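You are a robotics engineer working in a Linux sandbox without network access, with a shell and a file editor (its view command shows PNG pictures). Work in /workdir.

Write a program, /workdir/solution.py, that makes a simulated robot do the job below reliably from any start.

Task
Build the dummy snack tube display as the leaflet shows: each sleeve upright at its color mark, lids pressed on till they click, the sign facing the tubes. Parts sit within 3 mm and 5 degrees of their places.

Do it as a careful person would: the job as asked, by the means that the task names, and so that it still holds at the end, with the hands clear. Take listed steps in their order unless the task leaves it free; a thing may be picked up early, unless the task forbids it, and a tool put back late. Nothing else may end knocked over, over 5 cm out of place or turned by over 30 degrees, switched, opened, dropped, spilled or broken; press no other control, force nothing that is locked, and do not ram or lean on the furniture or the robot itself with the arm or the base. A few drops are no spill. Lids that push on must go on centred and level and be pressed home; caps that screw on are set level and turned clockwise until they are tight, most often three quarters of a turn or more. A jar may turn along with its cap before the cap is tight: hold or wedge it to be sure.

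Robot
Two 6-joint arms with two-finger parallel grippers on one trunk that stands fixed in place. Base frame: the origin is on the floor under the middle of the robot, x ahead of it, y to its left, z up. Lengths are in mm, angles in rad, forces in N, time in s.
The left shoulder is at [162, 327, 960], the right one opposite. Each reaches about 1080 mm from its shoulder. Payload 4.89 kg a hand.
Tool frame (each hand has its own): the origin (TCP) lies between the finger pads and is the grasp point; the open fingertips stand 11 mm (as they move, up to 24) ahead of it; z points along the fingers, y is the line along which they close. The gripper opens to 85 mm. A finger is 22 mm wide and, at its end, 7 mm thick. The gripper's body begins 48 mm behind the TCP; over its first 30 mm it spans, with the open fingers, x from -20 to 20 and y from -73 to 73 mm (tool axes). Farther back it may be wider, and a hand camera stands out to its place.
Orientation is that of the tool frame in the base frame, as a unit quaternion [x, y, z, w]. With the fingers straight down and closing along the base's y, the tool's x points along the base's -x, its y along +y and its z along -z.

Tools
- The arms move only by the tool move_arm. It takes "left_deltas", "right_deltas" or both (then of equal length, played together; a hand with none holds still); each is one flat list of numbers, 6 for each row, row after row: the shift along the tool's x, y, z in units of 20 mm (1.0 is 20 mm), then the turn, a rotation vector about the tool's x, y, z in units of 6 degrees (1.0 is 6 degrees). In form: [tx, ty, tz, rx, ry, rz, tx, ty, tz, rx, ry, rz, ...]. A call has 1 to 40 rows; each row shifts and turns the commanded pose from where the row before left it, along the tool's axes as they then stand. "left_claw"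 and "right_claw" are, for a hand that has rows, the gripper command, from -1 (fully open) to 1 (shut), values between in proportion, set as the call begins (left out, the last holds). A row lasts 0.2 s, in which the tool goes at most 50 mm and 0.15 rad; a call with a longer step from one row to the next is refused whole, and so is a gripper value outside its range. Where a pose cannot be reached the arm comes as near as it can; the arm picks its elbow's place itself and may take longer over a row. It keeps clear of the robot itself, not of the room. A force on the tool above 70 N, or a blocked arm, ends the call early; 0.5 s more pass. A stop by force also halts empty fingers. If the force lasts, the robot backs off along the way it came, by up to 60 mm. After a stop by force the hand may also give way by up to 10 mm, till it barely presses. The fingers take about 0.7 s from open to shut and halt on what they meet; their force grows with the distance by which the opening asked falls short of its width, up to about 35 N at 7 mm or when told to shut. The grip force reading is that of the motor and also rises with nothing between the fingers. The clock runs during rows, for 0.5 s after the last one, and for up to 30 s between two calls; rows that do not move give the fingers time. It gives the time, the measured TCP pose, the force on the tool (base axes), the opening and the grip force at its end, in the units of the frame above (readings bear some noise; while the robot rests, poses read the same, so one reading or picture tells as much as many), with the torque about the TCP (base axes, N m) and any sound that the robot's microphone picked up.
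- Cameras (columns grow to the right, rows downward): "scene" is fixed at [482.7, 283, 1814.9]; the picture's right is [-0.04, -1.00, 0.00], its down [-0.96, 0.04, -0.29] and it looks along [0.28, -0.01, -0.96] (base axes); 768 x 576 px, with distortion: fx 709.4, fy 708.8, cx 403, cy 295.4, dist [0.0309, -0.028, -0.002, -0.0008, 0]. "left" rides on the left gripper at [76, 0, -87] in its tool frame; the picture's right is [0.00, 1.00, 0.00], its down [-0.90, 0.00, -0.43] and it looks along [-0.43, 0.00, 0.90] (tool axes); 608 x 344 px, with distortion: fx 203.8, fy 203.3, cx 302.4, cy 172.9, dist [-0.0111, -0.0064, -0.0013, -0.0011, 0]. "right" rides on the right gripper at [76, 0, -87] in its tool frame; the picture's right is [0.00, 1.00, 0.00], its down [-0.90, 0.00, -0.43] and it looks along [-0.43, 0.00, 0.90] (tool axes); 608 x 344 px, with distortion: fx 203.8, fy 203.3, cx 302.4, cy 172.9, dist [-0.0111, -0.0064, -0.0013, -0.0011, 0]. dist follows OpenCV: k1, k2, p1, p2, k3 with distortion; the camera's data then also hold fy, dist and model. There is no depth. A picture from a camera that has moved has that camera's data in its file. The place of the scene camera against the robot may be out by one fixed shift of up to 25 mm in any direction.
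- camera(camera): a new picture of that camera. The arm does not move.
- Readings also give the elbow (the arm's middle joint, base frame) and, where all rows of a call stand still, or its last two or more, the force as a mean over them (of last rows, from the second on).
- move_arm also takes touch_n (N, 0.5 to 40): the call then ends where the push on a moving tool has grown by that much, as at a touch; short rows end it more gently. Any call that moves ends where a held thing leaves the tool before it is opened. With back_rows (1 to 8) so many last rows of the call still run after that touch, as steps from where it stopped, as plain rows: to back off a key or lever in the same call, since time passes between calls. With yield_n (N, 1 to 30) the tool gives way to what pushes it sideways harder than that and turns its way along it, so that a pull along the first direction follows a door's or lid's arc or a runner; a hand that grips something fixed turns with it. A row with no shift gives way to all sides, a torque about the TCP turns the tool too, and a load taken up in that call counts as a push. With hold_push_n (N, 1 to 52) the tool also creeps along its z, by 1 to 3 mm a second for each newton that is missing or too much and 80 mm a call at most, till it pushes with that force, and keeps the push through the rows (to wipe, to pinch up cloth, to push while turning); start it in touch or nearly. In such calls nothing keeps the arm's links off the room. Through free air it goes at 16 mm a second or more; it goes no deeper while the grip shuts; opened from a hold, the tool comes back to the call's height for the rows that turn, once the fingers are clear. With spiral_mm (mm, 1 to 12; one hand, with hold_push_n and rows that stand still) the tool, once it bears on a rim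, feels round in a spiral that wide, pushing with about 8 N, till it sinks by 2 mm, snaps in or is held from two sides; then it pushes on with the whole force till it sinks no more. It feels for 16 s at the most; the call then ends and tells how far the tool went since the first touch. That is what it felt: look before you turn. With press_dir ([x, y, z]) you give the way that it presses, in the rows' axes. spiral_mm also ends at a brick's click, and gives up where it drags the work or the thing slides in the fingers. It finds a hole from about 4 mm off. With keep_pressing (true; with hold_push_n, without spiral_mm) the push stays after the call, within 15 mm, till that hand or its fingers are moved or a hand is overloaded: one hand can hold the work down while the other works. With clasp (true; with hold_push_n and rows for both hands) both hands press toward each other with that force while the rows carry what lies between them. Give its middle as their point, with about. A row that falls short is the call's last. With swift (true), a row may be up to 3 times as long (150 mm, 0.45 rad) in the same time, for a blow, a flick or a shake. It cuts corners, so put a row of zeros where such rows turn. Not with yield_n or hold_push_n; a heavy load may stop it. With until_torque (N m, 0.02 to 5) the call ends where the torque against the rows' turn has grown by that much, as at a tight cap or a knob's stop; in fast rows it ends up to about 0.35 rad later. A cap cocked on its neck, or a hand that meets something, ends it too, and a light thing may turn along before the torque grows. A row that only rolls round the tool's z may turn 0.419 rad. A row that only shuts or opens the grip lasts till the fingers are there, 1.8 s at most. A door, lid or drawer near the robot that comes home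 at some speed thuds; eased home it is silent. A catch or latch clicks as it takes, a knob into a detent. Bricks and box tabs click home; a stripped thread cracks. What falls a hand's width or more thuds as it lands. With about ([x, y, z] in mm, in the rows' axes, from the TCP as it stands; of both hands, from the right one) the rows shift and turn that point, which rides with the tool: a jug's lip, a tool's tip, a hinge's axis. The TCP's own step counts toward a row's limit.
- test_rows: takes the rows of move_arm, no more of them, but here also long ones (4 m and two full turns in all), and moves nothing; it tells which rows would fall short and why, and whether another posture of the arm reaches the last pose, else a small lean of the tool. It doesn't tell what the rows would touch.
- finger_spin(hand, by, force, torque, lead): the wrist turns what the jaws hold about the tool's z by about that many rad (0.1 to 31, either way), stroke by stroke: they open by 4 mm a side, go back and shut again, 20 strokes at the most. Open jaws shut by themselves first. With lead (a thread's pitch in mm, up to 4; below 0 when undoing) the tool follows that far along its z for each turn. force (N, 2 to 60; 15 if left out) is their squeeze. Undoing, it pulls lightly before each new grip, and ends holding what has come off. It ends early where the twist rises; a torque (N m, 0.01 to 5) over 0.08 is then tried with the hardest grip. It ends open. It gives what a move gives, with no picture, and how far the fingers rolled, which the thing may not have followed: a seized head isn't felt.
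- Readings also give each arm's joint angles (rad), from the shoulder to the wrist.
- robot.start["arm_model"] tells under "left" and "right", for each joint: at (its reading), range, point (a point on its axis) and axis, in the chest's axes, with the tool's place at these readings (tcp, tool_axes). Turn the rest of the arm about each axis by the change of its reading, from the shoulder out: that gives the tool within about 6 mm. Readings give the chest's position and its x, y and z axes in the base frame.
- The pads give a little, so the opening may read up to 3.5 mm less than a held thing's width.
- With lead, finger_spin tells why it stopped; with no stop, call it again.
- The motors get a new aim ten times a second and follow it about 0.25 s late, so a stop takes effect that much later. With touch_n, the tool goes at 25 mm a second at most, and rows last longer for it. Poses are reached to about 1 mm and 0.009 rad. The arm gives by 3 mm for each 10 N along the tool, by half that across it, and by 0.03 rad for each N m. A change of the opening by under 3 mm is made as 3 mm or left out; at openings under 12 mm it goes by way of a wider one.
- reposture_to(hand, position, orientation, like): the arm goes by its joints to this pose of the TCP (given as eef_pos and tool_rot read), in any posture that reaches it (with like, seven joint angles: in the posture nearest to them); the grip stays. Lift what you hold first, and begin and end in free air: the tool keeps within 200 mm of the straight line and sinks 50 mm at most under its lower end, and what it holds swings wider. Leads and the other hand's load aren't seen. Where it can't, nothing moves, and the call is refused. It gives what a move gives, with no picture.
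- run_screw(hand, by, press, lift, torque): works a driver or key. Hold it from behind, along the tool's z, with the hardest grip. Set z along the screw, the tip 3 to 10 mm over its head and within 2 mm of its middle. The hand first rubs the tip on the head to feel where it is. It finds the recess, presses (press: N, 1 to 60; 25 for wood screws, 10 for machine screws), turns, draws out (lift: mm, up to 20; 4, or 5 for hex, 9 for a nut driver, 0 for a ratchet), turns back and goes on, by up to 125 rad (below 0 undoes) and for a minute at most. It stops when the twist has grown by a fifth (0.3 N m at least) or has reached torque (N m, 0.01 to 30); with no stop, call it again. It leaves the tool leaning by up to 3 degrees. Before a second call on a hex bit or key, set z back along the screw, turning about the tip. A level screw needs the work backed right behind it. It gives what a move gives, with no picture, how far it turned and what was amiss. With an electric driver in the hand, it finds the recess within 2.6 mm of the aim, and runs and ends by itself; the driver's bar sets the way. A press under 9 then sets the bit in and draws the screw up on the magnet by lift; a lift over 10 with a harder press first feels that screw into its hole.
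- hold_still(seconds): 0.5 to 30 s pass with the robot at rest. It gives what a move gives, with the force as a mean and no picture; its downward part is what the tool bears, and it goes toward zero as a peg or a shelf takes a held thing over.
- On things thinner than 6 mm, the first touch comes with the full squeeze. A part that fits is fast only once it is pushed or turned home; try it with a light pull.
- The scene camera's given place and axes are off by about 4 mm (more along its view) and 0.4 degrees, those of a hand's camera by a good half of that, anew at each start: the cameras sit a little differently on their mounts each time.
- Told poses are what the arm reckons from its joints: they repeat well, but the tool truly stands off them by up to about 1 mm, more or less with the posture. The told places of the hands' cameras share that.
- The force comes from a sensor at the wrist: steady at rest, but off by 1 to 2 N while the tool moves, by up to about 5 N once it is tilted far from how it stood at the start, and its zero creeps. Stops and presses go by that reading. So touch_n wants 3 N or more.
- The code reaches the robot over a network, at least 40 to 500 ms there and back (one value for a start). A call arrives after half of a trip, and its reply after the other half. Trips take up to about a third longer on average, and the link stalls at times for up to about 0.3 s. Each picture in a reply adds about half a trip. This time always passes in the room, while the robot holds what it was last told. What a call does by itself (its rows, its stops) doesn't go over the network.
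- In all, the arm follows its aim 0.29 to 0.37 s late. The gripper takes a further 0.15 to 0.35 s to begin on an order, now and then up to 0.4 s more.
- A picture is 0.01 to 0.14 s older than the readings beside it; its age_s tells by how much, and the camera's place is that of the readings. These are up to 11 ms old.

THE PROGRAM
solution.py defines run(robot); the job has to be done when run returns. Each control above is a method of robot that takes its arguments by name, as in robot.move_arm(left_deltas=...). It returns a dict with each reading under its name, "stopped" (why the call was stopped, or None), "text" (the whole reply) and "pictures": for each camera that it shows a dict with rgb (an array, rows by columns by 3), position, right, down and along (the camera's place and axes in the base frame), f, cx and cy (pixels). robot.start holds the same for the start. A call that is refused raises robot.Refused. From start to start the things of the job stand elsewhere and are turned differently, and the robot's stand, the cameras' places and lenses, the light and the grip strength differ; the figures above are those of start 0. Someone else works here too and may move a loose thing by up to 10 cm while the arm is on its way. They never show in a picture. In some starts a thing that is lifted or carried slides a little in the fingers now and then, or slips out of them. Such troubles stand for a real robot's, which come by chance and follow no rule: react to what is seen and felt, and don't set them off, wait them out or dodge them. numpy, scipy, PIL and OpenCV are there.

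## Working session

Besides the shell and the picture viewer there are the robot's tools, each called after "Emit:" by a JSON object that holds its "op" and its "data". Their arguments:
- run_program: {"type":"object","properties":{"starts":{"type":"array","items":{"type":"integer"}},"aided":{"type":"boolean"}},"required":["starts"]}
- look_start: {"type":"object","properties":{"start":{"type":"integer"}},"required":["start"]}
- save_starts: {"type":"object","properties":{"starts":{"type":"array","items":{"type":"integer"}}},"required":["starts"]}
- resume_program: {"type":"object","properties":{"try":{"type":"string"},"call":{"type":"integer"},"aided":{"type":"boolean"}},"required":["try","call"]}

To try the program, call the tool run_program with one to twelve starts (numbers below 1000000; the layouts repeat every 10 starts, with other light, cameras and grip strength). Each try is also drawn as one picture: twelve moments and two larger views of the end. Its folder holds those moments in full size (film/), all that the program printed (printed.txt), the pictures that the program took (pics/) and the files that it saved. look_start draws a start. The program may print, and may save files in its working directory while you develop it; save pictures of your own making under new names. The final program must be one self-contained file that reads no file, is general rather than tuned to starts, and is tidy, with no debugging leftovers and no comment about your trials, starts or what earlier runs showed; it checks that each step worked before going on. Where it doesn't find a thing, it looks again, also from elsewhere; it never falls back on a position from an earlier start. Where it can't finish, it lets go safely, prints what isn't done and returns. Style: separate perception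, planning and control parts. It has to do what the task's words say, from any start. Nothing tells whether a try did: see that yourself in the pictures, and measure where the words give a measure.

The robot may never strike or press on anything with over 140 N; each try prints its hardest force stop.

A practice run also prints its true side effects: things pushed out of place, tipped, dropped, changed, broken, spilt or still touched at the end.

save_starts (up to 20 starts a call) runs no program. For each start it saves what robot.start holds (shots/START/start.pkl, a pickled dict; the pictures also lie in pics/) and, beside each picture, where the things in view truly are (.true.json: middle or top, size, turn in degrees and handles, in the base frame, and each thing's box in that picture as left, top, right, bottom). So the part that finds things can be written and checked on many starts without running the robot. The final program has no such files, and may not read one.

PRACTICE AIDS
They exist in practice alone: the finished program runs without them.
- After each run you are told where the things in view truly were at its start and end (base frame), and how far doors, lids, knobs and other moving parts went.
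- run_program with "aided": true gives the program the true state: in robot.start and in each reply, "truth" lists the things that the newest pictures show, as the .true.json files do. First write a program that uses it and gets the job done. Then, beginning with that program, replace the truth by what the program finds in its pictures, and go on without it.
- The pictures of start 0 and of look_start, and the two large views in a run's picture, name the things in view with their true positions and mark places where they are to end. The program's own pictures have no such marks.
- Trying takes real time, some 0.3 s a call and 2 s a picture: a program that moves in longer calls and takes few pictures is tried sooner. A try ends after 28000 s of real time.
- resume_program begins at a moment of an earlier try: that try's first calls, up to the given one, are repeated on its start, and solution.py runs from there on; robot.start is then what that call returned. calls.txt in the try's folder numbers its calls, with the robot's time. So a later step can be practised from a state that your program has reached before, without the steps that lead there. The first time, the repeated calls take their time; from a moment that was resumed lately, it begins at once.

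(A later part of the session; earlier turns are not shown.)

```bash
cd /workdir/dev; cat p3_ctl.py; cat p0_head.py
```

```text
# ======================================================================================
# Control
# ======================================================================================

class Trouble(Exception):
    """A step did not go as planned."""


class Lost(Trouble):
    """The held part has left the fingers."""


class Hand:
    """Moves one hand and keeps its readings.

    Rows count from the commanded pose, which the robot doesn't tell; the aim keeps track of it.
    The camera's told place is steadier than the told tool pose, so each picture trims the latter.
    """

    def __init__(self, rig, name):
        self.rig, self.name = rig, name
        self.arm = Arm(name, rig.robot.start)
        self.trim, self.falls_short = ORIGIN, False
        self.aim = self.frame
        mount = self.frame.inverse() @ camera_frame(rig.robot.start["pictures"][name])
        usual = np.linalg.norm(mount.p - HAND_CAMERA.p) < 3 and angle_between(mount, HAND_CAMERA) < 0.01
        self.mount = HAND_CAMERA if usual else mount

    def _reading(self, key):
        return self.rig.readings[f"{self.name}_{key}"]

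    def _told_frame(self):
        axes = Rotation.from_quat(self._reading("tool_rot")).as_matrix()
        return Frame(np.array(self._reading("eef_pos"), float), axes)

    @property
    def frame(self):
        """The tool's measured frame."""
        told = self._told_frame()
        return Frame(self.trim.p + told.p, self.trim.R @ told.R)

    @property
    def yaw(self):
        return tool_pose(self.aim)[3]

    @property
    def down(self):
        """The way down in the tool's axes."""
        return [float(value) for value in -self.aim.R[2]]

    @property
    def opening(self):
        return float(self._reading("width"))

    @property
    def grip_force(self):
        return float(self._reading("gripper_force"))

    @property
    def body(self):
        return self.arm.body(self.frame, self.opening)

    def picture(self):
        picture = self.rig.picture(self.name)
        seen, told = camera_frame(picture) @ self.mount.inverse(), self._told_frame()
        self.trim = Frame(seen.p - told.p, seen.R @ told.R.T)
        if not self.falls_short:
            twist = Rotation.from_matrix(seen.R @ self.aim.R.T).as_rotvec()
            play = np.linalg.norm(twist) < 0.02     # the joints' play evens out over several pictures
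            self.aim = Frame(seen.p, turn((0.15 if play else 1.0) * twist) @ self.aim.R)
        return picture

    def _call(self, rows, **options):
        """Why the call was stopped, if it was."""
        options[f"{self.name}_deltas"] = [float(value) for value in np.ravel(rows)]
        try:
            self.rig.move(**options)
        except self.rig.robot.Refused as refusal:
            return f"a move was refused: {refusal}"
        self.falls_short = "out of reach" in self.rig.readings["text"]
        return self.rig.readings["stopped"]

    def follow(self, frames, rest=0, opening=None, **options):
        """Runs through tool frames, one a row, then rests for some rows.

        Tells whether the touch that was asked for ended it. Any other stop is trouble.
        """
        rows = []
        for frame in frames:
            step = self.aim.inverse() @ frame
            rows.append(np.r_[step.p / 20, Rotation.from_matrix(step.R).as_rotvec() / math.radians(6)])
            self.aim = frame
        rows += [np.zeros(6)] * rest
        if opening is not None:
            options[f"{self.name}_claw"] = float(np.clip(1 - opening / 42.5, -1, 1))
        for first in range(0, len(rows), 40):
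            stopped = self._call(rows[first:first + 40], **options)
            if stopped:
                turned = angle_between(self.aim, self.frame) > 0.02
                self.aim = self.frame if turned else Frame(self.frame.p, self.aim.R)
                if "as much as was asked" in stopped:
                    return True
                raise (Lost if "left the tool" in stopped else Trouble)(stopped)
        return False

    def line(self, *goals, step=20.0, **options):
        """Goes straight to one tool frame after the other."""
        frames = []
        for start, goal in zip((self.aim, *goals), goals):
            spin = Rotation.from_matrix(start.R.T @ goal.R).as_rotvec()
            count = max(1, math.ceil(max(np.linalg.norm(goal.p - start.p), 200 * np.linalg.norm(spin)) / step))
            frames += [Frame(start.p + share * (goal.p - start.p), start.R @ turn(share * spin))
                       for share in np.arange(1, count + 1) / count]
        return self.follow(frames, **options)

    def shift(self, by, **options):
        return self.line(self.aim.shifted(by), **options)

    def grip(self, opening):
        """Sets the fingers' opening and waits for them."""
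        self.follow([], rest=3, opening=opening)
        return self.opening

    def holds(self, width):
        return max(width - 7, width / 3) < self.opening < width + 3 and self.grip_force > 0.6

    def take_hold(self, grasp):
        self.grip(grasp.width - grasp.squeeze)
        return self.holds(grasp.width)

    def back_off(self, distance=60.0):
        self.line(backed(self.aim, distance), step=15.0, rest=2)

    def press_down(self, force):
        """Presses straight down and eases off again, giving way sideways so that nothing is dragged."""
        for push in (force, 1.5):
            self.follow([], rest=6, hold_push_n=push, yield_n=1.5, press_dir=self.down)
        self.aim = self.frame

    def wipe(self, shift, force):
        """Goes along while it presses down."""
        self.shift(shift, step=3.0, rest=2, hold_push_n=force, press_dir=self.down)
        self.aim = Frame(self.frame.p, self.aim.R)


class Rig:
    """The robot: its newest readings, what it has heard and its two hands."""

    def __init__(self, robot):
        self.robot, self.readings = robot, robot.start
        self.hands = [Hand(self, name) for name in ("left", "right")]
        self.snaps = 0

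    def move(self, **options):
        self.readings = self.robot.move_arm(**options)
        self.snaps += any("heard" in line and ("snap" in line or "click" in line)
                          for line in self.readings["text"].splitlines())

    def picture(self, camera):
        return self.robot.camera(camera=camera)["pictures"][camera]
"""Builds the snack tube display: weights, cores, sleeves, lids, then the sign.

The file has five parts: the model of the things, perception, planning, control and the job.
Lengths are in mm, angles in rad, forces in N, places in the robot's base frame.
"""
import collections
import itertools
import math
from dataclasses import dataclass, field, replace
from functools import cached_property, partial

import cv2
import numpy as np
from scipy.sparse.csgraph import dijkstra
from scipy.spatial.distance import cdist
from scipy.spatial.transform import Rotation

# ======================================================================================
# The things
# ======================================================================================

UP = np.array([0.0, 0.0, 1.0])
NOMINAL_TABLE_Z = 740.0
COLORS = ("green", "pink", "blue")

# The stand's x runs along it and its y from the marks to the slot. The sign is printed on its -y face.
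BOXES = {"stand": (270.0, 120.0, 23.0), "sign": (200.0, 3.0, 180.0), "rest": (120.0, 56.0, 21.0),
         "leaflet": (420.0, 4.0, 297.0)}
STAND_HALF, STAND_HEIGHT = (135.0, 60.0), 23.0
POCKET_X, POCKET_Y, POCKET_DEPTH = (-87.0, 0.0, 87.0), -14.0, 5.0
MARK_HALF, MARK_Y = (26.0, 6.5), -53.5
SLOT_HALF, SLOT_Y, SLOT_DEPTH = (101.0, 1.9), 46.05, 17.0
SIGN_HALF, SIGN_HEIGHT, SIGN_STRIPE = 100.0, 180.0, 6.0
SIGN_SAG = 28.0     # how far the held sign can slide down between the pads before it is lost
REST_HALF, REST_HEIGHT, REST_FLOOR = (60.0, 28.0), 21.0, 5.0
LEAFLET_LEAN = math.radians(30)

DISC_HEIGHT, KNOB_RADIUS, KNOB_TOP_RADIUS = 9.5, 11.0, 9.4
CORE_TOP_RADIUS, CORE_TAPER, CORE_BORE = 21.8, 2.5, 11.5
SLEEVE_BORE, SLEEVE_BAND = 24.3, 6.5


@dataclass(frozen=True)
class Shape:
    """A round part: its size, where and how hard it is gripped, and how it joins the display."""
    radius: float
    height: float
    grip_width: float
    tip_height: float       # of the fingertips over the part's foot
    squeeze: float          # how far the opening asked falls short of the width
    seat: float             # of its foot over the pocket's floor, once it is home
    entry: float            # the same, where it first meets what it goes on


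SHAPES = {
    "weight": Shape(27.0, 29.0, 22.0, 12.0, 22.0, 0.0, POCKET_DEPTH),
    "core": Shape(24.0, 82.5, 48.0, 52.0, 20.0, DISC_HEIGHT, 29.0),
    "sleeve": Shape(27.0, 86.0, 54.0, 56.0, 4.0, DISC_HEIGHT, DISC_HEIGHT + 82.5),
    "lid": Shape(29.35, 14.5, 59.0, 2.0, 7.0, DISC_HEIGHT + 74.0, DISC_HEIGHT + 86.0),
}
DISC = Shape(27.0, DISC_HEIGHT, 54.0, -3.0, 20.0, 0.0, 0.0)      # by which an overturned weight is gripped
FALLEN_TILTS = {"weight": (2.27, np.pi), "core": (np.pi / 2,), "sleeve": (np.pi / 2,), "lid": ()}


def wrap(angle):
    return (angle + np.pi) % (2 * np.pi) - np.pi


def unit(v):
    return v / np.maximum(np.linalg.norm(v, axis=-1, keepdims=True), 1e-9)


def heading(angle):
    return np.array([math.cos(angle), math.sin(angle), 0.0])


def turn_z(angle):
    c, s = math.cos(angle), math.sin(angle)
    return np.array([[c, -s, 0.0], [s, c, 0.0], [0.0, 0.0, 1.0]])


def turn(vector):
    return Rotation.from_rotvec(vector).as_matrix()


@dataclass(frozen=True, eq=False)
class Frame:
    """A place and its axes (the columns of R)."""
    p: np.ndarray
    R: np.ndarray = field(default_factory=lambda: np.eye(3))

    def __matmul__(self, other):
        axes = self.R @ other.R     # squared up, as rounding errors would grow from fit to fit
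        return Frame(self.p + self.R @ other.p, 1.5 * axes - 0.5 * axes @ axes.T @ axes)

    def inverse(self):
        return Frame(-self.R.T @ self.p, self.R.T)

    def to_world(self, points):
        return np.asarray(points, float) @ self.R.T + self.p

    def to_local(self, points):
        return (np.asarray(points, float) - self.p) @ self.R

    def shifted(self, by):
        return Frame(self.p + by, self.R)

    def turned(self, vector, about):
        """Turned by a rotation vector in the base's axes about a point."""
        spin = turn(vector)
        return Frame(about + spin @ (self.p - about), spin @ self.R)

    def carry(self, balls):
        """Balls (x, y, z, radius) given in this frame, in the base's."""
        return np.c_[self.to_world(balls[:, :3]), balls[:, 3]]

    @property
    def yaw(self):
        return math.atan2(self.R[1, 0], self.R[0, 0])

    @property
    def tilt(self):
        return math.acos(np.clip(self.R[2, 2], -1, 1))


ORIGIN = Frame(np.zeros(3))


def angle_between(a, b):
    return Rotation.from_matrix(a.R.T @ b.R).magnitude()


def standing(x, y, z, yaw=0.0):
    return Frame(np.array([x, y, z], float), turn_z(yaw))


def upside_down(height):
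    """The frame of a thing of this height, turned over in its place, in its own."""
    return Frame(height * UP, np.diag([1.0, -1.0, -1.0]))


def axes_along(directions):
    """Axes with these z and a level x."""
    z = unit(directions)
    x = unit(np.cross(z, UP) + [1e-7, 0, 0])
    return np.stack([x, np.cross(z, x), z], -1)


def grid(*axes):
    return np.stack(np.meshgrid(*axes, indexing="ij"), -1).reshape(-1, len(axes)).astype(float)


# In the tool frame: the hand's camera and the middle of the shut pads.
HAND_CAMERA = Frame(np.array([75.7, 0.0, -87.0]), turn([0, -0.4453, 0]) @ turn_z(np.pi / 2))
PAD = np.array([0.0, 0.0, 9.0])


def fingertip_reach(opening):
    """How far the fingertips stand ahead of the TCP; they swing on a parallel linkage."""
    return math.sqrt(57.5 ** 2 - (opening / 2 - 5.7) ** 2) - 33.0


def between_pads(grip):
    """The sign's frame in the tool's, once the fingers have pressed it flat between them."""
    normal = grip.R[:, 1]
    flat = turn(np.cross(normal, [0, np.sign(normal[1]), 0])) @ grip.R
    return Frame(PAD - flat @ (grip.to_local(PAD) * [1, 0, 1]), flat)


def hand_balls(opening):
    """The hand as balls (x, y, z, radius) in the tool frame."""
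    half, tip = opening / 2, fingertip_reach(opening)
    balls = []
    for side in (-1, 1):
        for x in (-7.0, 0.0, 7.0):
            balls += [(x, side * (half + 3.7), tip - back, 4.0) for back in (4, 11, 18, 26)]
        balls += [(x, side * (half + 7.5), tip - 16, 4.5) for x in (-6.0, 6.0)]
        for x in (-6.0, 6.0):
            balls += [(x, side * (half + 8), tip - 27, 7.5), (x, side * (half + 10), tip - 40, 9.5),
                      (x, side * (half + 22), tip - 51, 9.5)]
        for share in (0.3, 0.65, 1.0):
            z = (tip - 51) * (1 - share) - 84 * share
            balls += [(x, side * ((half + 22) * (1 - share) + 52 * share), z, 12.0) for x in (-8.0, 8.0)]
        balls += [(x, side * (half + 7), tip - 45, 7.5) for x in (-12.0, 12.0)]
        balls += [(x, side * (half / 2 + 10), (tip - 105) / 2, 9.0) for x in (-11.0, 11.0)]
        balls += [(x, side * 10, -62.0, 13.0) for x in (-8.0, 8.0)] + [(0.0, side * 22, -82.0, 22.0)]
    balls += [(0.0, 0.0, -105.0, 41.0), (0.0, 0.0, -140.0, 46.0)]
    balls += [(82.0, 0.0, -97.0, 22.0), (55.0, 0.0, -112.0, 12.0)]
    balls += [(-48.0, y, z, 22.0) for y in (-15.0, 15.0) for z in (-112.0, -132.0)]
    return np.array(balls)


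@dataclass(eq=False)
class Thing:
    """Something on the table. Its frame's origin is the middle of its foot."""
    kind: str
    frame: Frame
    error: float = 30.0     # how well its place is known
    sure: bool = True       # false while it may have been moved or have fallen
    votes: np.ndarray = field(default_factory=lambda: np.zeros(len(COLORS)))

    @property
    def color(self):
        """A sleeve's colour, once enough of its side has been seen."""
        return COLORS[self.votes.argmax()] if self.votes.max() > 5 + 0.7 * self.votes.sum() else None

    @property
    def upright(self):
        return self.frame.tilt < 0.1

    @property
    def half(self):
        """Half of its size along its own axes."""
        if self.kind in SHAPES:
            shape = SHAPES[self.kind]
            return np.array([shape.radius, shape.radius, shape.height / 2])
        return np.array(BOXES[self.kind]) / 2

    @property
    def centre(self):
        return self.frame.to_world(self.half[2] * UP)

    def surface(self):
        """Points that span its hull."""
        if self.kind in SHAPES:
            angles = np.arange(20) * np.pi / 10
            ring = np.stack([np.cos(angles), np.sin(angles), 0 * angles], 1)
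            levels = [(self.half[0], 0.0), (self.half[0], 2 * self.half[2])]
            if self.kind == "weight":
                levels[1:] = [(self.half[0], DISC_HEIGHT), (KNOB_RADIUS, 2 * self.half[2])]
            return self.frame.to_world(np.vstack([radius * ring + z * UP for radius, z in levels]))
        shares = np.linspace(-1, 1, 7)
        return self.frame.to_world(grid(shares, (-1, 1), shares + 1) * self.half)

    def distance(self, points):
        """How far points lie outside of it."""
        local = self.frame.to_local(points)
        if self.kind not in SHAPES:
            gaps = [np.abs(local - self.half[2] * UP) - self.half]
        else:
            across, pieces = np.hypot(local[..., 0], local[..., 1]), [(self.half[0], self.half[2])]
            if self.kind == "weight":
                pieces = [(self.half[0], DISC_HEIGHT / 2), (KNOB_RADIUS, self.half[2])]
            gaps = [np.stack([across - radius, np.abs(local[..., 2] - half) - half], -1) for radius, half in pieces]
        return np.minimum.reduce([np.linalg.norm(np.maximum(gap, 0), axis=-1) + np.minimum(gap.max(-1), 0)
                                  for gap in gaps])


def resting(kind, place, yaw=0.0, tilt=0.0):
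    """The frame of a thing that rests with its middle over a place, its top tilted toward its +y."""
    thing = Thing(kind, Frame(np.zeros(3), turn_z(yaw) @ turn([-tilt, 0, 0])))
    return thing.frame.shifted(place - np.r_[thing.centre[:2], thing.surface()[:, 2].min()])


def leaning(kind, stand):
    """The frames in which a round part may rest on the table and lean on one of the stand's sides."""
    wall = grid([0], np.arange(-70, 70), np.linspace(0, STAND_HEIGHT, 12))
    for tilt in np.radians(np.arange(-165, 166, 10)):
        part = Thing(kind, resting(kind, np.zeros(3), 0.0, tilt))
        touch = wall[part.distance(wall) < 0.5, 1].min()
        for quarter, (along, across) in enumerate([STAND_HALF, STAND_HALF[::-1]] * 2):
            side = stand.frame @ standing(0, 0, 0, quarter * np.pi / 2)
            yield from (side @ part.frame.shifted((x, across - touch, 0)) for x in np.arange(-along, along + 1, 5))
```

```bash
cd /workdir/dev; sed -n 400,731p p2_plan.py; cat dbg.py; cat sumry.sh; cat x_sign0.py
```

```text
    pose = backed(pick, np.clip((height - pick.p[2]) / max(-pick.R[2, 2], 0.1), 55.0, 170.0))
    return pose.shifted(max(height - pose.p[2], 0) * UP)


def lift_pose(arm, pick, height):
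    """Straight up from a grasp, or back along the fingers where the arm doesn't reach that."""
    above = pick.shifted(height * UP)
    spare = arm.solve(above.p[None], above.R[None])[0][0]
    return above if spare > 2 else backed(pick, height / max(-pick.R[2, 2], 0.3))


def clear_height(world, thing):
    """How far a thing has to go up to be free of what it stands on, in or around."""
    under = [other for other in itertools.chain(*world.stacks) if math.dist(other.centre[:2], thing.centre[:2]) < 25]
    if thing.kind == "sign":
        under = [other for other in (world.rest, world.stand) if other and other.distance(thing.frame.p) < 10]
    spare = 9 + SIGN_SAG * (thing.kind == "sign")
    return max([LIFT] + [other.surface()[:, 2].max() - thing.surface()[:, 2].min() + spare for other in under])


def carrying_way(planner, thing, grasp, start, goal, margin=11.0):
    balls = np.vstack([hand_balls(grasp.width), grasp.frame.inverse().carry(part_balls(thing.kind))])
    return planner.way(start, goal, balls, margin, 16.0, keep_low=True)


def first_with_way(planner, moves):
    """The cheapest of the moves whose thing can be carried."""
    for move in sorted((move for move in moves if np.isfinite(move.cost)), key=lambda move: move.cost)[:8]:
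        lift = lift_pose(planner.arm, move.pick, clear_height(planner.world, move.thing))
        if carrying_way(planner, move.thing, move.grasp, lift, move.hover, 14.0):
            return move
    return None


def round_grasp(shape, degrees, cost, end=ORIGIN):
    """A grip across a round part, closing along its y and leaning against its axis."""
    lean = math.radians(degrees)
    axes, tip = tool_frame(np.zeros(3), 0.0, lean).R, fingertip_reach(shape.grip_width)
    if shape.height > 40:
        pad, height = np.array([0, 0, tip - 15.0]), shape.tip_height + 15.0
    else:
        pad = np.array([np.clip(13.0 * lean, -9.5, 9.5), 0, tip])
        height = shape.tip_height + (11 - abs(pad[0])) * abs(math.sin(lean))
    return Grasp(end @ Frame(height * UP - axes @ pad, axes), shape.grip_width, shape.squeeze, cost)


def seating_grasps(kind):
    return [round_grasp(SHAPES[kind], *pair) for pair in LEAN_COSTS.items()]


def all_grasps(kind):
    """Also steep ones, and those from the foot's side."""
    foot = DISC if kind == "weight" else SHAPES[kind]
    return [round_grasp(shape, degrees, cost, end) for degrees, cost in {**LEAN_COSTS, **STEEP_LEAN_COSTS}.items()
            for shape, end in ((SHAPES[kind], ORIGIN), (foot, upside_down(foot.height)))]


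def giving_costs(planner, grasp, goals, drop):
    """The tool's frames over some goals of a part, and what it costs to let go of the part at each."""
    tools = [goal @ grasp.frame for goal in goals]
    choices = [[tool, tool.shifted((drop + HOVER) * UP), backed(tool, 25), backed(tool, 60)] for tool in tools]
    return [choice[1] for choice in choices], planner.costs(choices, hand_balls(grasp.width + 12), 2.0)


def turning_costs(arm, starts, ends):
    yaws = [np.array([arm.to_polar(tool_pose(tool))[3] for tool in tools]) for tools in (starts, ends)]
    return 3.0 * np.abs(yaws[0][:, None] - yaws[1])


def ways_to_take(planner, part, grasps):
    """For each grasp that can be had: it, its frames all round the part's axis, and the opening and cost for each."""
    arm, world, planner = planner.arm, planner.world, planner.without(part)
    rise = clear_height(world, part)
    for grasp in grasps:
        spun = [standing(0, 0, 0, yaw) @ grasp.frame for yaw in YAWS]
        picks = [part.frame @ frame for frame in spun]
        choices = [[pick, backed(pick, 20), backed(pick, 45), look_pose(world, pick), lift_pose(arm, pick, rise)]
                   for pick in picks]
        openings = np.array([min(grasp.width + 24, 85), grasp.width + 10])
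        costs = np.array([planner.costs(choices, hand_balls(opening), 3.0) for opening in openings]) + [[0], [12]]
        if np.isfinite(costs).any():
            costs += [20.0 * (not planner.sees(pick.to_world(HAND_CAMERA.p), part.centre)) + 60 * abs(pick.R[2, 1])
                      for pick in picks]
            yield grasp, spun, openings[costs.argmin(0)], grasp.cost + costs.min(0)


def plan_move(planner, part, takings, goals, drop=0.0, beneath=()):
    """A move that brings a round part to one of some frames, which it meets the drop's height before it is there."""
    planner, at_goal, moves = planner.without(part), planner.without(part, *beneath), []
    for grasp, spun, openings, taking in takings:
        hovers, giving = giving_costs(at_goal, grasp, goals, drop)
        if np.isinf(giving).all():
            continue
        costs = taking[:, None] + giving + turning_costs(planner.arm, [part.frame @ frame for frame in spun], hovers)
        for _ in range(2):
            i, j = np.unravel_index(costs.argmin(), costs.shape)
            if np.isfinite(costs[i, j]):
                moves.append(Move(part, replace(grasp, frame=spun[i]), openings[i], hovers[j], costs[i, j]))
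                costs[np.abs(wrap(YAWS - YAWS[i])) < 0.6] = np.inf
        if moves and min(move.cost for move in moves) < grasp.cost + 25:
            move = first_with_way(planner, moves)
            if move:
                return move
            moves = []
    return first_with_way(planner, moves)


def pairings(world, kind):
    """The (part, pocket)s that may come next, those with short ways first."""
    pairs = [(part, index) for part in world.loose for index in world.open_pockets(kind)
             if part.kind == kind and (kind != "sleeve" or part.color == world.marks[index])]
    along = world.stand.frame.R[:, 0]
    return sorted(pairs, key=lambda pair: world.stand.distance(pair[0].centre) + 40 * (pair[1] != 1)
                  + 0.3 * abs((pair[0].centre - world.pocket(pair[1])) @ along))


def plan_seating(planner, kind):
    """The pocket that gets a part of this kind next and the move that brings it there, or None."""
    world, shape = planner.world, SHAPES[kind]
    for part, index in pairings(world, kind):
        goals = [standing(*world.seat(index, kind), yaw) for yaw in YAWS]
        takings = ways_to_take(planner, part, seating_grasps(kind))
        move = plan_move(planner, part, takings, goals, shape.entry - shape.seat, world.stacks[index])
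        if move:
            return index, move
    return None


def free_places(world, thing, arms, least_room=56.0):
    """Places on the table with room for a thing, well within some arms' reach, the nearest first."""
    places = world.work_area(25.0)
    room = np.min([other.distance(places + z * UP) for other in world.things([thing]) for z in (8, 80)], axis=0)
    far = np.max([np.linalg.norm((places - arm.mount)[:, :2], axis=1) for arm in arms], axis=0)
    costs = np.linalg.norm(places - thing.centre, axis=1) + 5 * np.maximum(120 - room, 0) + 3 * np.maximum(far - 760, 0)
    costs[(room < least_room) | (far > 920)] = np.inf
    chosen = []
    while len(chosen) < 5 and np.isfinite(costs.min()):
        chosen.append(places[costs.argmin()])
        costs[np.linalg.norm(places - chosen[-1], axis=1) < 80] = np.inf
    return chosen


def table_goals(world, part, arms):
    """Lists of frames in which to leave a part on the table for the first of the arms, the best first.

    Where a flat part can't be set upright, it is left tilted so that it falls upright, if need be from just
    over the table. Failing that, a part is laid down elsewhere, a tall one with its top toward the arm.
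    """
    places = free_places(world, part, arms)
    for (degrees, height), place in itertools.product(WAYS_TO_LEAVE[part.kind], places):
        if degrees >= 90 and math.dist(place[:2], part.centre[:2]) < 70:
            continue
        toward = arms[0].bearing(place) + np.pi / 2
        yaws = toward + (np.linspace(-0.6, 0.6, 5) if degrees == 90 else YAWS[::2] if degrees else YAWS)
        yield [resting(part.kind, place + height * UP, yaw, math.radians(degrees)) @ standing(0, 0, 0, spin)
               for yaw in yaws for spin in ((np.pi / 2, -np.pi / 2) if degrees else (0.0,))]


def plan_relocation(planner, part, main_arm):
    """A move that leaves a part where the main arm has it easier, or None."""
    takings = list(ways_to_take(planner, part, all_grasps(part.kind)))
    moves = (plan_move(planner, part, takings, goals)
             for goals in table_goals(planner.world, part, (main_arm, planner.arm)))
    return next(filter(None, moves), None)


def neighbours(world, part):
    """The loose parts that may hem a part in, the nearest first."""
    gaps = {other: other.distance(part.surface()).min() for other in world.loose if other is not part}
    return sorted((other for other in gaps if gaps[other] < 35), key=gaps.get)


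def plan_setting_down(planner, part, grasp, start):
    """The tool's frame over a free place for the part that it holds, or None."""
    closing = grasp.frame.R[:, 1]
    square = replace(grasp, frame=standing(0, 0, 0, math.atan2(closing[0], closing[1])) @ grasp.frame)
    for goals in table_goals(planner.world, part, (planner.arm,)):
        hovers, costs = giving_costs(planner, square, goals, 0.0)
        costs += 5 * turning_costs(planner.arm, [start], hovers)[0]
        if np.isfinite(costs.min()) and carrying_way(planner, part, grasp, start, hovers[costs.argmin()]):
            return hovers[costs.argmin()]
    return None


def plan_press(planner, top, drag=np.zeros(3)):
    """The frame of the shut hand whose fingertips touch a point from above, and may drag it along; or None."""
    best = (np.inf, None)
    for degrees in (0, -10, 10, -20, 20, -30, 30, -45, 45):
        lean = math.radians(degrees)
        tip = np.array([11.0 * np.sign(lean), 0.0, fingertip_reach(0.0)])
        tools = [tool_frame(np.zeros(3), yaw, lean) for yaw in YAWS]
        tools = [tool.shifted(top - tool.R @ tip) for tool in tools]
        costs = planner.costs([[tool.shifted(height * UP + share * drag) for height in (10, 40) for share in (0, 1)]
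                               for tool in tools], hand_balls(0.0), 4.0)
        rolls = planner.arm.solve(np.array([tool.p for tool in tools]), np.array([tool.R for tool in tools]))[1]
        costs += abs(degrees) + np.abs(rolls) + 0.3 * np.abs([tool.R[:, 1] @ drag for tool in tools])
        if costs.min() < best[0]:
            best = (costs.min(), tools[costs.argmin()])
    return best[1]


def plan_drag(planner, part):
    """The shut hand's frame on top of a part and a shift that rolls or slides the part into the open, or None."""
    points = part.frame.to_world(part_balls(part.kind)[:, :3])
    if np.ptp(part.surface()[:, 2]) > 70:       # it would topple
        return None

    def crowding(shift):
        gaps = [thing.distance(points + share * shift) for thing in planner.world.things([part]) for share in (0.5, 1)]
        far = math.dist((part.centre + shift)[:2], planner.arm.mount[:2])
        return np.exp(-np.maximum(gaps, -5) / 12).sum() + 0.1 * max(far - 800, 0)

    for shift in sorted((DRAG * heading(yaw) for yaw in YAWS[::2]), key=crowding)[:5]:
        plumb = part.centre - shift / 5 + np.outer(np.arange(50), UP)
        tool = plan_press(planner, plumb[part.distance(plumb) < 1].max(0), shift)
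        if tool:
            return tool, shift
    return None


# ---- moving the sign

SIGN_TILT = math.radians(5)     # within its plane, so that one corner finds the slot first
SIGN_INSET = 6.0                # of that corner from its place along the slot
SIGN_ASIDE = -8.0               # across the slot, where that corner can be set on the stand's top
SIGN_OPENING = 40.0
STEADYING_OPENING = 24.0
STEADYING_SPAN = (-13.0, 20.0)  # of the strokes, across the slot


def sign_grasps():
    """Grips of the top edge near one of its ends."""
    grasps, sign, balls = [], Thing("sign", ORIGIN), hand_balls(3.0)
    for end, offset, facing, degrees in itertools.product((-1, 1), (70, 86, 50, 25), (1, -1), range(-60, 61, 10)):
        tool = tool_frame(np.zeros(3), 0.0 if end * facing > 0 else np.pi, math.radians(degrees))
        tool = tool.shifted(np.array([end * offset, 0, SIGN_HEIGHT - 17]) - tool.R @ PAD)
        body = tool.carry(balls[balls[:, 2] < -55])
        if (sign.distance(body[:, :3]) - body[:, 3]).min() > 8:
            cost = 0.4 * abs(degrees) + 0.3 * abs(offset - 70) + 8 * (facing < 0)
            grasps.append(Grasp(tool, BOXES["sign"][1], BOXES["sign"][1], cost))
    return grasps


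def near_corner(grasp_frame):
    """The sign's lower corner at the end at which it is gripped, in its own frame."""
    return np.array([math.copysign(SIGN_HALF, grasp_frame.to_world(PAD)[0]), 0.0, 0.0])


def sign_entry(slot, corner, across, height):
    """The sign's frame, tilted, with a corner over the slot or beside it, at a height above the stand."""
    end = np.sign(corner[0])
    return slot.turned(end * SIGN_TILT * slot.R[:, 1], slot.to_world(corner)).shifted(
        slot.R @ [-end * SIGN_INSET, across, SLOT_DEPTH + height])


def sign_hover(slot, grasp_frame):
    """The tool's frame to which the sign is carried."""
    return sign_entry(slot, near_corner(grasp_frame), SIGN_ASIDE, SIGN_SAG + 6) @ grasp_frame


def sign_taking_costs(planner, frame, grasps, rise):
    picks = [frame @ grasp.frame for grasp in grasps]
    choices = [[pick, backed(pick, 50), lift_pose(planner.arm, pick, rise)] for pick in picks]
    return planner.costs(choices, hand_balls(SIGN_OPENING), 6.0) + [grasp.cost for grasp in grasps]


def slotting_costs(planner, grasps):
    """The tool's frames over the slot, and what it costs to put the sign into it, for each grasp."""
    slot = planner.world.slot()
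    shifts = [12 * UP] + [across * slot.R[:, 1] for across in STEADYING_SPAN]
    choices = [[sign_hover(slot, grasp.frame), backed(slot @ grasp.frame, 50)]
               + [slot.shifted(shift) @ grasp.frame for shift in shifts] for grasp in grasps]
    return [choice[0] for choice in choices], planner.costs(choices, hand_balls(STEADYING_OPENING), 5.0)


def plan_sign(planner):
    """A move that takes the upright sign from where it is to over the slot, or None."""
    sign, grasps = planner.world.sign, sign_grasps()
    planner = planner.without(sign)
    hovers, costs = slotting_costs(planner.alone(), grasps)
    costs += sign_taking_costs(planner, sign.frame, grasps, clear_height(planner.world, sign))
    moves = [Move(sign, grasp, SIGN_OPENING, hover, cost) for grasp, hover, cost in zip(grasps, hovers, costs)]
    return first_with_way(planner.alone(), moves)


def arm_gaps(*sides):
    """For two (arm, tool frames): the gap between the arms at each pair of their frames."""
    bodies = (np.array([arm.body(tool, SIGN_OPENING) for tool in tools]) for arm, tools in sides)
    firsts, lasts = (balls[:, balls[0, :, 3] > 20] for balls in bodies)
    balls = lasts.reshape(-1, 4)
    gaps = [Body(first).distance(balls[:, :3]) - 1.4 * balls[:, 3] for first in firsts]
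    return np.reshape(gaps, (len(firsts), len(lasts), -1)).min(2)


def plan_handover(giver, taker):
    """The giver's move that brings the sign to where the taker can grip its other end, or None."""
    world, sign = giver.world, giver.world.sign
    giver, taker = giver.without(sign), taker.alone().without(sign)
    grasps = np.array([grasp for grasp in sign_grasps() if abs(grasp.frame.to_world(PAD)[0]) > 60])
    ends = np.array([near_corner(grasp.frame)[0] for grasp in grasps])
    first_costs = sign_taking_costs(giver, sign.frame, grasps, clear_height(world, sign))
    last_costs = slotting_costs(taker, grasps)[1]
    moves = []
    for place, yaw in itertools.product(free_places(world, sign, (giver.arm, taker.arm), 30.0), YAWS[::2]):
        meeting = standing(*place + (SIGN_SAG + 10) * UP, yaw)
        room = min(thing.distance(meeting.carry(part_balls("sign"))[:, :3]).min() for thing in world.things([sign]))
        if room < 25:
            continue
        giving = first_costs + sign_taking_costs(giver, meeting, grasps, 0.0) + max(70 - room, 0)
        taking = last_costs + sign_taking_costs(taker, meeting, grasps, LIFT)
        for end in (-SIGN_HALF, SIGN_HALF):
            firsts, lasts = np.isfinite(giving) & (ends == end), np.isfinite(taking) & (ends != end)
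            if firsts.any() and lasts.any():
                hovers, picks = ([meeting @ grasp.frame for grasp in grasps[some]] for some in (firsts, lasts))
                gaps = arm_gaps((giver.arm, hovers), (taker.arm, picks))
                costs = giving[firsts] + np.where(gaps > 25, taking[lasts], np.inf).min(1)
                best = costs.argmin()
                moves.append(Move(sign, grasps[firsts][best], SIGN_OPENING, hovers[best], costs[best]))
    return first_with_way(giver, moves)


def steadying_strokes(slot, tool, opening):
    """For open fingers astride the sign in its slot: where to go across the slot, and how far a row.

    The slot has play, in which the sign may lean either way. One finger tips it back as far as it
    goes, which brings its foot to the front wall; the other then slowly raises it to that wall.
    """
    gap = (opening - BOXES["sign"][1]) / 2
    tips = slot.to_local(tool.to_world(grid((-11, 11), [0], [fingertip_reach(opening)])))
    back, front = gap + 0.45 + (tips[:, 2].min() - SLOT_DEPTH) * math.radians(3.3), -gap - 0.6
    return [(back - 3, 1.5), (back, 1.0), (back - 3, 1.0), (front + 13, 3.0), (front + 7, 1.0), (front, 0.5),
            (front + 2, 0.5), (0.0, 3.0)]


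# ---------------------------------------------------------------- dev only
import pickle, time, builtins, sys, traceback
np.set_printoptions(precision=1, suppress=True, linewidth=220)
_trace = open('trace.txt', 'w')
def print(*a, **k):
    builtins.print('!!', *a, file=_trace, flush=True); builtins.print(*a)
def dbg(*a):
    builtins.print(*a, file=_trace, flush=True)
class D:
    log = []; job = None; truth = []; t0 = time.process_time()
def _caller():
    names = [f.name for f in traceback.extract_stack()[:-2] if hasattr(Job, f.name) and f.name not in ('run', 'look', 'look_from_above', 'go', 'travel')]
    return '/'.join(names[-2:])
_call0 = Hand._call
def _call(h, rows, **options):
    out = _call0(h, rows, **options); r = h.rig.readings
    o = ' '.join(f"{k.split('_')[0] if 'claw' not in k else 'open'}={round((1 - v) * 42.5) if 'claw' in k else v}" for k, v in options.items() if k != 'press_dir')
    extra = [l for l in r['text'].split('\n') if not l.startswith(('left_', 'right_', 'chest', 'time_s', 'left joints', 'right joints', 'stopped'))]
    e = Rotation.from_matrix(h.frame.R @ h.aim.R.T).as_rotvec() * 1000
    dbg(f" . {r['time_s']} {_caller()} {h.name[0]} n{len(rows)} {o} p{h.frame.p} e{h.frame.p - h.aim.p} r{e.round(0).astype(int)} F{np.array(h._reading('contact_force'))} {('T%s' % (np.array(h._reading('torque'))*100).astype(int)) if 'sign' in _caller() else ''} w{h.opening}/{h.grip_force}", 'TOUCH' if 'as much as' in (out or '') else (out or '')[:150], extra or '')
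    return out
Hand._call = _call
def _picture(rig, camera):
    reply = rig.robot.camera(camera=camera); p = dict(reply['pictures'][camera]); D.truth = reply.get('truth') or []
    p['rgb'] = cv2.imencode('.jpg' if D.jpg else '.png', np.asarray(p['rgb']), [cv2.IMWRITE_JPEG_QUALITY, 97] if D.jpg else [cv2.IMWRITE_PNG_COMPRESSION, 1])[1]
    D.log.append(dict(tag=_caller(), cam=camera, pic=p, truth=D.truth, world=pickle.dumps(_plain(D.job.world)), readings={k: v for k, v in rig.readings.items() if k not in ('pictures', 'text', 'truth', 'arm_model')}))
    dbg(f" # {len(D.log) - 1} {camera} {_caller()} cpu {time.process_time() - D.t0:.0f}")
    for t in D.truth:
        key = t['name']; c = np.array(t['centre'], float)
        if key == 'display sign' and 'sign' in _caller() and (st := [s for s in D.truth if s['name'] == 'display stand']):
            q = standing(*st[0]['centre'], np.radians(st[0]['yaw'])).to_local(c) - [0, SLOT_Y, 85]
            if np.abs(q).max() < 50: dbg('   true sign in slot', q, 'tilt', t['tilt'])
        if t.get('tilt', 0) > 8 and key != 'leaflet': dbg('   TILTED', key, c, t['tilt'])
    return reply['pictures'][camera]
D.jpg = False
Rig.picture = _picture
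def _plain(o):
    if isinstance(o, (list, tuple)): return [_plain(v) for v in o]
    if isinstance(o, dict): return {k: _plain(v) for k, v in o.items()}
    if isinstance(o, (World, Thing, Frame, Calibration, Arm, Grasp)): return dict({k: _plain(v) for k, v in vars(o).items()}, _type=type(o).__name__, _id=id(o))
    return o
NAMES = {'weight': 'weight', 'core': 'core', 'sleeve': 'sleeve', 'lid': 'lid', 'sign': 'display sign', 'stand': 'stand', 'rest': 'rest'}
def terr(kind, centre):
    c = [t for t in D.truth if t['name'].endswith(NAMES.get(kind, '?'))]
    if not c: return ''
    t = min(c, key=lambda t: np.linalg.norm(np.array(t['centre']) - centre))
    return f"err{centre - np.array(t['centre'])} tilt {t.get('tilt')}"
def _wrap(cls, name, show):
    f = getattr(cls, name)
    def g(*a, **k):
        t = time.process_time(); out = f(*a, **k); s = show(out, *a, **k)
        if s: dbg(f"   {name} {s}" + (f" ({time.process_time() - t:.0f}s)" if time.process_time() - t > 2 else ''))
        return out
    setattr(cls, name, g)
def _things(w): return ' '.join(f"{t.kind[:2]}{(t.color or '')[:1]}({t.centre[0]:.0f},{t.centre[1]:.0f}{'' if t.upright else ',t%.0f' % np.degrees(t.frame.tilt)})" for t in w.things())
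_wrap(World, 'survey', lambda o, w, *a, **k: ('' if w.is_complete() else 'LACKING ') + (_things(w) if D.__dict__.get('last') != (n := len(w.things())) else '') + (setattr(D, 'last', len(w.things())) or ''))
_wrap(World, 'measure', lambda o, w, v, p, **k: (f"{p.kind} {p.centre} {o} e{p.error:.1f} {terr(p.kind, p.centre)}" if o is False or sys._getframe(2).f_code.co_name == 'take' else ''))
_wrap(World, 'measure_stand', lambda o, w, *a: f"{o} {w.stand.frame.p} {np.degrees(w.stand.frame.yaw):.2f} {terr('stand', w.stand.centre)}")
_wrap(World, 'calibrate_hand', lambda o, w, n, v: f"{o} n{len(v)} z{w.table_z:.1f} {w.cameras[n].correction.p}")
_wrap(World, 'read_marks', lambda o, *a: str(o))
def _mk_held(name):
    f = getattr(World, name)
    def _held(w, v, tool):
        g = w.grip; o = f(w, v, tool)
        dbg(f"   measure_held {o} " + ('same' if w.grip is g else f"SLID {w.grip.p - g.p} {np.degrees(angle_between(w.grip, g)):.1f}") + ' ' + terr(w.held.kind, w.held.centre))
        return o
    setattr(World, name, _held)
_mk_held('measure_held'); _mk_held('measure_held_sign')
_wrap(World, 'measure_placed', lambda o, w, v, p, i: f"{o} {w.stand.frame.to_local(p.frame.p)} {terr(p.kind, p.centre)}")
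_wrap(World, 'locate', lambda o, w, p, v: f"{o} n{len(v)} {p.kind} {p.color or ''} {p.centre} tilt {np.degrees(p.frame.tilt):.0f} {terr(p.kind, p.centre)}")
_wrap(World, 'register', lambda o, w, v, s: f"{o} {v.frame.p - v.told.p}")
_wrap(World, 'sign_lean', lambda o, w: f"{o:.1f} foot {w.slot().to_local(w.sign.frame.p)}")
_wrap(World, 'measure_sign', lambda o, w, v: f"{o} {w.sign.centre} yaw {np.degrees(w.sign.frame.yaw):.1f} tilt {np.degrees(w.sign.frame.tilt):.1f} {terr('sign', w.sign.centre)}")
_wrap(Job, 'lower_sign', lambda o, *a: f'{o:.1f}')
_take0 = Job.take
def _take(job, hand, move):
    dbg(f"== {hand.name} {move.thing.kind} {move.thing.color or ''} {move.thing.centre} yaw/lean {np.degrees(tool_pose(move.pick)[3:5])} to {move.hover.p} {np.degrees(tool_pose(move.hover)[3:5])} cost {move.cost:.0f}")
    return _take0(job, hand, move)
Job.take = _take
def _restore(o, memo):
    if isinstance(o, list): return [_restore(v, memo) for v in o]
    if isinstance(o, dict) and '_type' in o:
        if o['_id'] in memo: return memo[o['_id']]
        x = memo[o['_id']] = object.__new__(globals()[o['_type']])
        for k, v in o.items():
            if k[0] != '_': object.__setattr__(x, k, _restore(v, memo))
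        return x
    if isinstance(o, dict): return {k: _restore(v, memo) for k, v in o.items()}
    return o
D.calls = 0; D.steps = []
class Counting:
    def __init__(s, robot): s._r = robot; s.start = robot.start; s.Refused = robot.Refused
    def __getattr__(s, n):
        f = getattr(s._r, n)
        def g(**k):
            D.calls += 1
            return f(**k)
        return g
_next0 = Job.next_step
def _next(job):
    out = _next0(job)
    state = dict(world=job.world, job={k: v for k, v in vars(job).items() if k not in ('rig', 'world', 'hand', 'helper')}, main=job.hand.name, snaps=job.rig.snaps,
                 hands=[{k: v for k, v in vars(h).items() if k != 'rig'} for h in job.rig.hands], readings={k: v for k, v in job.rig.readings.items() if k not in ('pictures', 'truth')})
    D.steps.append((D.calls, out and out[0], pickle.dumps(_plain(state)))); dbg(f"--- step {len(D.steps) - 1} call {D.calls}: {out and out[0]}")
    return out
Job.next_step = _next
RESUME = None
def _job(robot):
    if not RESUME: return Job(robot)
    D.calls = RESUME[0]; s = _restore(pickle.loads(RESUME[2]), {})
    job, rig = object.__new__(Job), object.__new__(Rig); rig.robot, rig.readings, rig.hands, rig.snaps = robot, s['readings'], [], s.get('snaps', s['job']['snaps_before'])
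    for v in s['hands']:
        h = object.__new__(Hand); vars(h).update(v, rig=rig); rig.hands.append(h)
    _R = Rig; globals()['Rig'] = lambda r: rig; Job.__init__(job, robot); globals()['Rig'] = _R
    for k, v in vars(World()).items(): vars(s['world']).setdefault(k, v)
    vars(job).update(s['job'], world=s['world']); job.hand, job.helper = sorted(rig.hands, key=lambda h: h.name != s['main'])
    return job
def run(robot):
    D.job = _job(Counting(robot))
    try:
        D.job.run()
    except Exception:
        print(traceback.format_exc())
    finally:
        pickle.dump(D.log, open('log.pkl', 'wb')); pickle.dump(D.steps, open('steps.pkl', 'wb'))
        builtins.print(f"t={D.job.rig.readings['time_s']:.0f} cpu={time.process_time() - D.t0:.0f} pics={len(D.log)}")
cd /workdir/runs; for d in $1_*; do echo "== $d $(tail -1 $d/printed.txt)"; grep -E "^!!" $d/trace.txt | grep -v "display is built" | cut -c4-150 | uniq -c | head -${2:-12}; grep -E "true sign in slot" $d/trace.txt | tail -1;  grep sign_lean $d/trace.txt | tail -1; done

_ns = Job.next_step
def _only(job):
    out = _ns(job)
    if out and out[0].startswith('adding'):
        return None if job.sign_home else ("setting up the sign", job.add_sign)
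    return out
Job.next_step = _only
```

```bash
cd /workdir/runs; grep -n "other arm" 048_start30/trace.txt 050_start220/trace.txt 050_start222/trace.txt | cut -c1-420; grep -l "other arm" */trace.txt | wc -l;  grep -l "other arm" */trace.txt | tail -30
```

```text
048_start30/trace.txt:77: . 153.4 measure_sign_in_hand/look_at r n4  p[637.3 215.6 990.3] e[ 7.3  2.8 -8.5] r[-2 -3 -2] F[-1.4 -2.2  0.5] T[19 -9 19] w85.2/0.1  ['right hand out of reach, approached as far as the arm can: row 2 (row 2: the arm would meet the other arm; short by 11.0 mm and 0.0 rad)']
050_start220/trace.txt:77: . 176.9 measure_sign_in_hand/look_at r n4  p[635.7 215.8 990.8] e[ 6.2  2.2 -7.7] r[-2 -2 -4] F[ 0.8 -0.5 -1.7] T[ 13 -12  10] w85.2/0.1  ['right hand out of reach, approached as far as the arm can: row 2 (row 2: the arm would meet the other arm; short by 10.0 mm and 0.0 rad)']
050_start222/trace.txt:77: . 145.3 measure_sign_in_hand/look_at r n4  p[646.7 226.3 992.8] e[ 5.9  1.8 -6.1] r[-4  4 -4] F[ 1.8  1.1 -0.6] T[-6 10 -7] w85.2/0.2  ['right hand out of reach, approached as far as the arm can: row 2 (row 2: the arm would meet the other arm; short by 9.0 mm and 0.0 rad)']
4
018_start24/trace.txt
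048_start30/trace.txt
050_start220/trace.txt
050_start222/trace.txt
```

```bash
cd /workdir/runs; grep -n "measure_sign_in_hand\|steady_sign\|sign_lean\|true sign" 050_start220/trace.txt | cut -c1-330 | head -60
```

```text
56: . 156.9 measure_sign_in_hand/look_at r n38  p[667.9 227.6 953.7] e[-0.1  0.2 -0.7] r[-3 -3 -1] F[ 0.6 -0.6 -1.5] T[ 13 -12  11] w85.2/0.1  
57: # 18 right measure_sign_in_hand/look_at cpu 25
58:   true sign in slot [ 0.6  1.  36. ] tilt 5
62:   true sign in slot [ 1.6  0.9 36. ] tilt 5
66:   true sign in slot [ 2.6 -0.1 29. ] tilt 5
70:   true sign in slot [ 2.6 -0.1 19. ] tilt 5
76:   true sign in slot [-0.4 -0.   0. ] tilt 0
77: . 176.9 measure_sign_in_hand/look_at r n4  p[635.7 215.8 990.8] e[ 6.2  2.2 -7.7] r[-2 -2 -4] F[ 0.8 -0.5 -1.7] T[ 13 -12  10] w85.2/0.1  ['right hand out of reach, approached as far as the arm can: row 2 (row 2: the arm would meet the other arm; short by 10.0 mm and 0.0 rad)']
78: # 23 right measure_sign_in_hand/look_at cpu 26
79:   true sign in slot [-0.4 -0.   0. ] tilt 0
82: . 179.9 add_sign/steady_sign l n3 open=24 p[857.9 223.6 917.8] e[ 0.1  0.1 -0.1] r[ 2  1 -1] F[ 0.5 -1.   0.7] T[11 10 -1] w24.0/0.0  
83: # 24 left add_sign/steady_sign cpu 26
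84:   true sign in slot [-0.5 -4.   0. ] tilt 3
85: . 184.3 add_sign/steady_sign l n13  p[857.9 223.5 917.8] e[-15.2  -0.6   0. ] r[ 2 -1 -1] F[ 0.3 -0.9  0.7] T[9 8 0] w24.0/0.1  
86: # 25 left add_sign/steady_sign cpu 26
87:   true sign in slot [-0.5 -4.   0. ] tilt 3
88: . 190.5 add_sign/steady_sign l n21  p[857.9 223.6 917.8] e[-18.2  -0.7   0. ] r[ 1 -1 -1] F[ 0.2 -1.   0.5] T[12  5 -2] w24.0/0.0  
89: # 26 left add_sign/steady_sign cpu 26
90:   true sign in slot [-0.5 -4.   0. ] tilt 3
91: . 195.9 add_sign/steady_sign l n18  p[857.9 223.6 917.9] e[-15.2  -0.6   0.1] r[ 1 -1 -1] F[ 0.6 -0.7  0.8] T[ 7 11  0] w24.0/0.1  
92: # 27 left add_sign/steady_sign cpu 26
93:   true sign in slot [-0.5 -4.   0. ] tilt 3
94: . 198.5 add_sign/steady_sign l n3  p[857.8 223.6 917.8] e[-1.8 -0.1  0. ] r[ 1 -1  0] F[ 0.3 -0.7  0.6] T[8 7 0] w24.0/0.1  
95: # 28 left add_sign/steady_sign cpu 26
96:   true sign in slot [-0.5 -4.   0. ] tilt 3
97: . 201.7 add_sign/steady_sign l n7  p[854.  223.3 917.6] e[ 0.4 -0.  -0.2] r[ 1 -1  0] F[0.5 0.  0.2] T[0 9 0] w24.0/0.0  
98: # 29 left add_sign/steady_sign cpu 26
99:   true sign in slot [-0.5 -4.   0. ] tilt 3
100: . 207.1 add_sign/steady_sign l n17  p[846.1 223.1 917.6] e[-0.5  0.2 -0.3] r[ 1 -1  0] F[ 0.  -0.8  0.2] T[12  1 -2] w24.0/0.0  
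101: # 30 left add_sign/steady_sign cpu 26
102:   true sign in slot [-0.5 -4.   0. ] tilt 3
103: . 210.3 add_sign/steady_sign l n7  p[848.7 223.1 917.2] e[ 0.1 -0.1 -0.3] r[1 0 0] F[ 0.1 -0.3  0.2] T[ 4  2 -1] w24.0/0.1  
104: # 31 left add_sign/steady_sign cpu 26
105:   true sign in slot [-0.5 -4.   0. ] tilt 3
106: . 213.3 add_sign/steady_sign l n6  p[858.2 223.5 917.9] e[ 0.5 -0.1  0.3] r[ 1 -1  0] F[-0.1 -0.6  0. ] T[ 6  1 -2] w24.0/0.0  
107: . 215.7 add_sign/steady_sign l n6  p[858.1 215.  967.3] e[ 0.1 -0.1  0.4] r[ 1 -1  0] F[ 0.9 -0.7  0.2] T[12 14  2] w24.0/0.0  
111:   true sign in slot [-0.5 -4.   0. ] tilt 3
115:   true sign in slot [-0.5 -4.   0. ] tilt 3
118:   sign_lean -4.3 foot [-0.1  0.8  0.3]
119:   sign_lean -4.3 foot [-0.1  0.8  0.3]
123:   true sign in slot [-0.5 -4.   0. ] tilt 3
125: . 244.2 add_sign/steady_sign l n3 open=24 p[857.5 224.4 918.2] e[-0.2  0.3  0.4] r[-4  4 -1] F[ 0.1 -0.5  0.2] T[ 9  4 -1] w24.0/0.0  
126: # 35 left add_sign/steady_sign cpu 27
127:   true sign in slot [-0.5 -4.   0. ] tilt 3
128: . 248.6 add_sign/steady_sign l n13  p[874.5 225.  917.9] e[ 0.4 -0.2 -0.4] r[-2  2 -2] F[ 0.2 -0.3  0.3] T[6 6 1] w24.0/0.0  
129: # 36 left add_sign/steady_sign cpu 27
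130:   true sign in slot [-0.3  4.   0. ] tilt 2
131: . 251.4 add_sign/steady_sign l n5  p[876.5 225.3 918.3] e[-0.6  0.1  0.2] r[-3  4 -3] F[-1.  -1.1  0.9] T[11  5 -2] w24.0/0.9  
132: # 37 left add_sign/steady_sign cpu 27
133:   true sign in slot [-0.2  5.   0. ] tilt 3
134: . 254.2 add_sign/steady_sign l n5  p[874.6 224.8 918.2] e[ 0.5 -0.3  0.2] r[0 1 0] F[ 0.5 -1.   0.8] T[15 11  0] w24.0/0.1  
135: # 38 left add_sign/steady_sign cpu 27
136:   true sign in slot [-0.3  4.   0. ] tilt 3
137: . 257.5 add_sign/steady_sign l n7  p[860.4 224.2 918. ] e[-0.2  0.1 -0.2] r[-1  1 -1] F[ 0.4 -0.3  0.9] T[1 5 1] w24.0/0.0  
138: # 39 left add_sign/steady_sign cpu 27
139:   true sign in slot [-0.3  4.   0. ] tilt 3
140: . 261.0 add_sign/steady_sign l n8  p[855.5 223.7 918. ] e[ 0.9 -0.4 -0.3] r[-1  1 -1] F[ 0.2 -0.4  0.5] T[1 7 0] w24.0/0.0  
141: # 40 left add_sign/steady_sign cpu 27
142:   true sign in slot [-0.3  4.   0. ] tilt 3
143: . 266.5 add_sign/steady_sign l n18  p[847.  224.  917.6] e[-0.6  0.4  0. ] r[-1  1 -1] F[ 0.4 -0.3  0.4] T[ 3  9 -1] w24.0/0.1  
```

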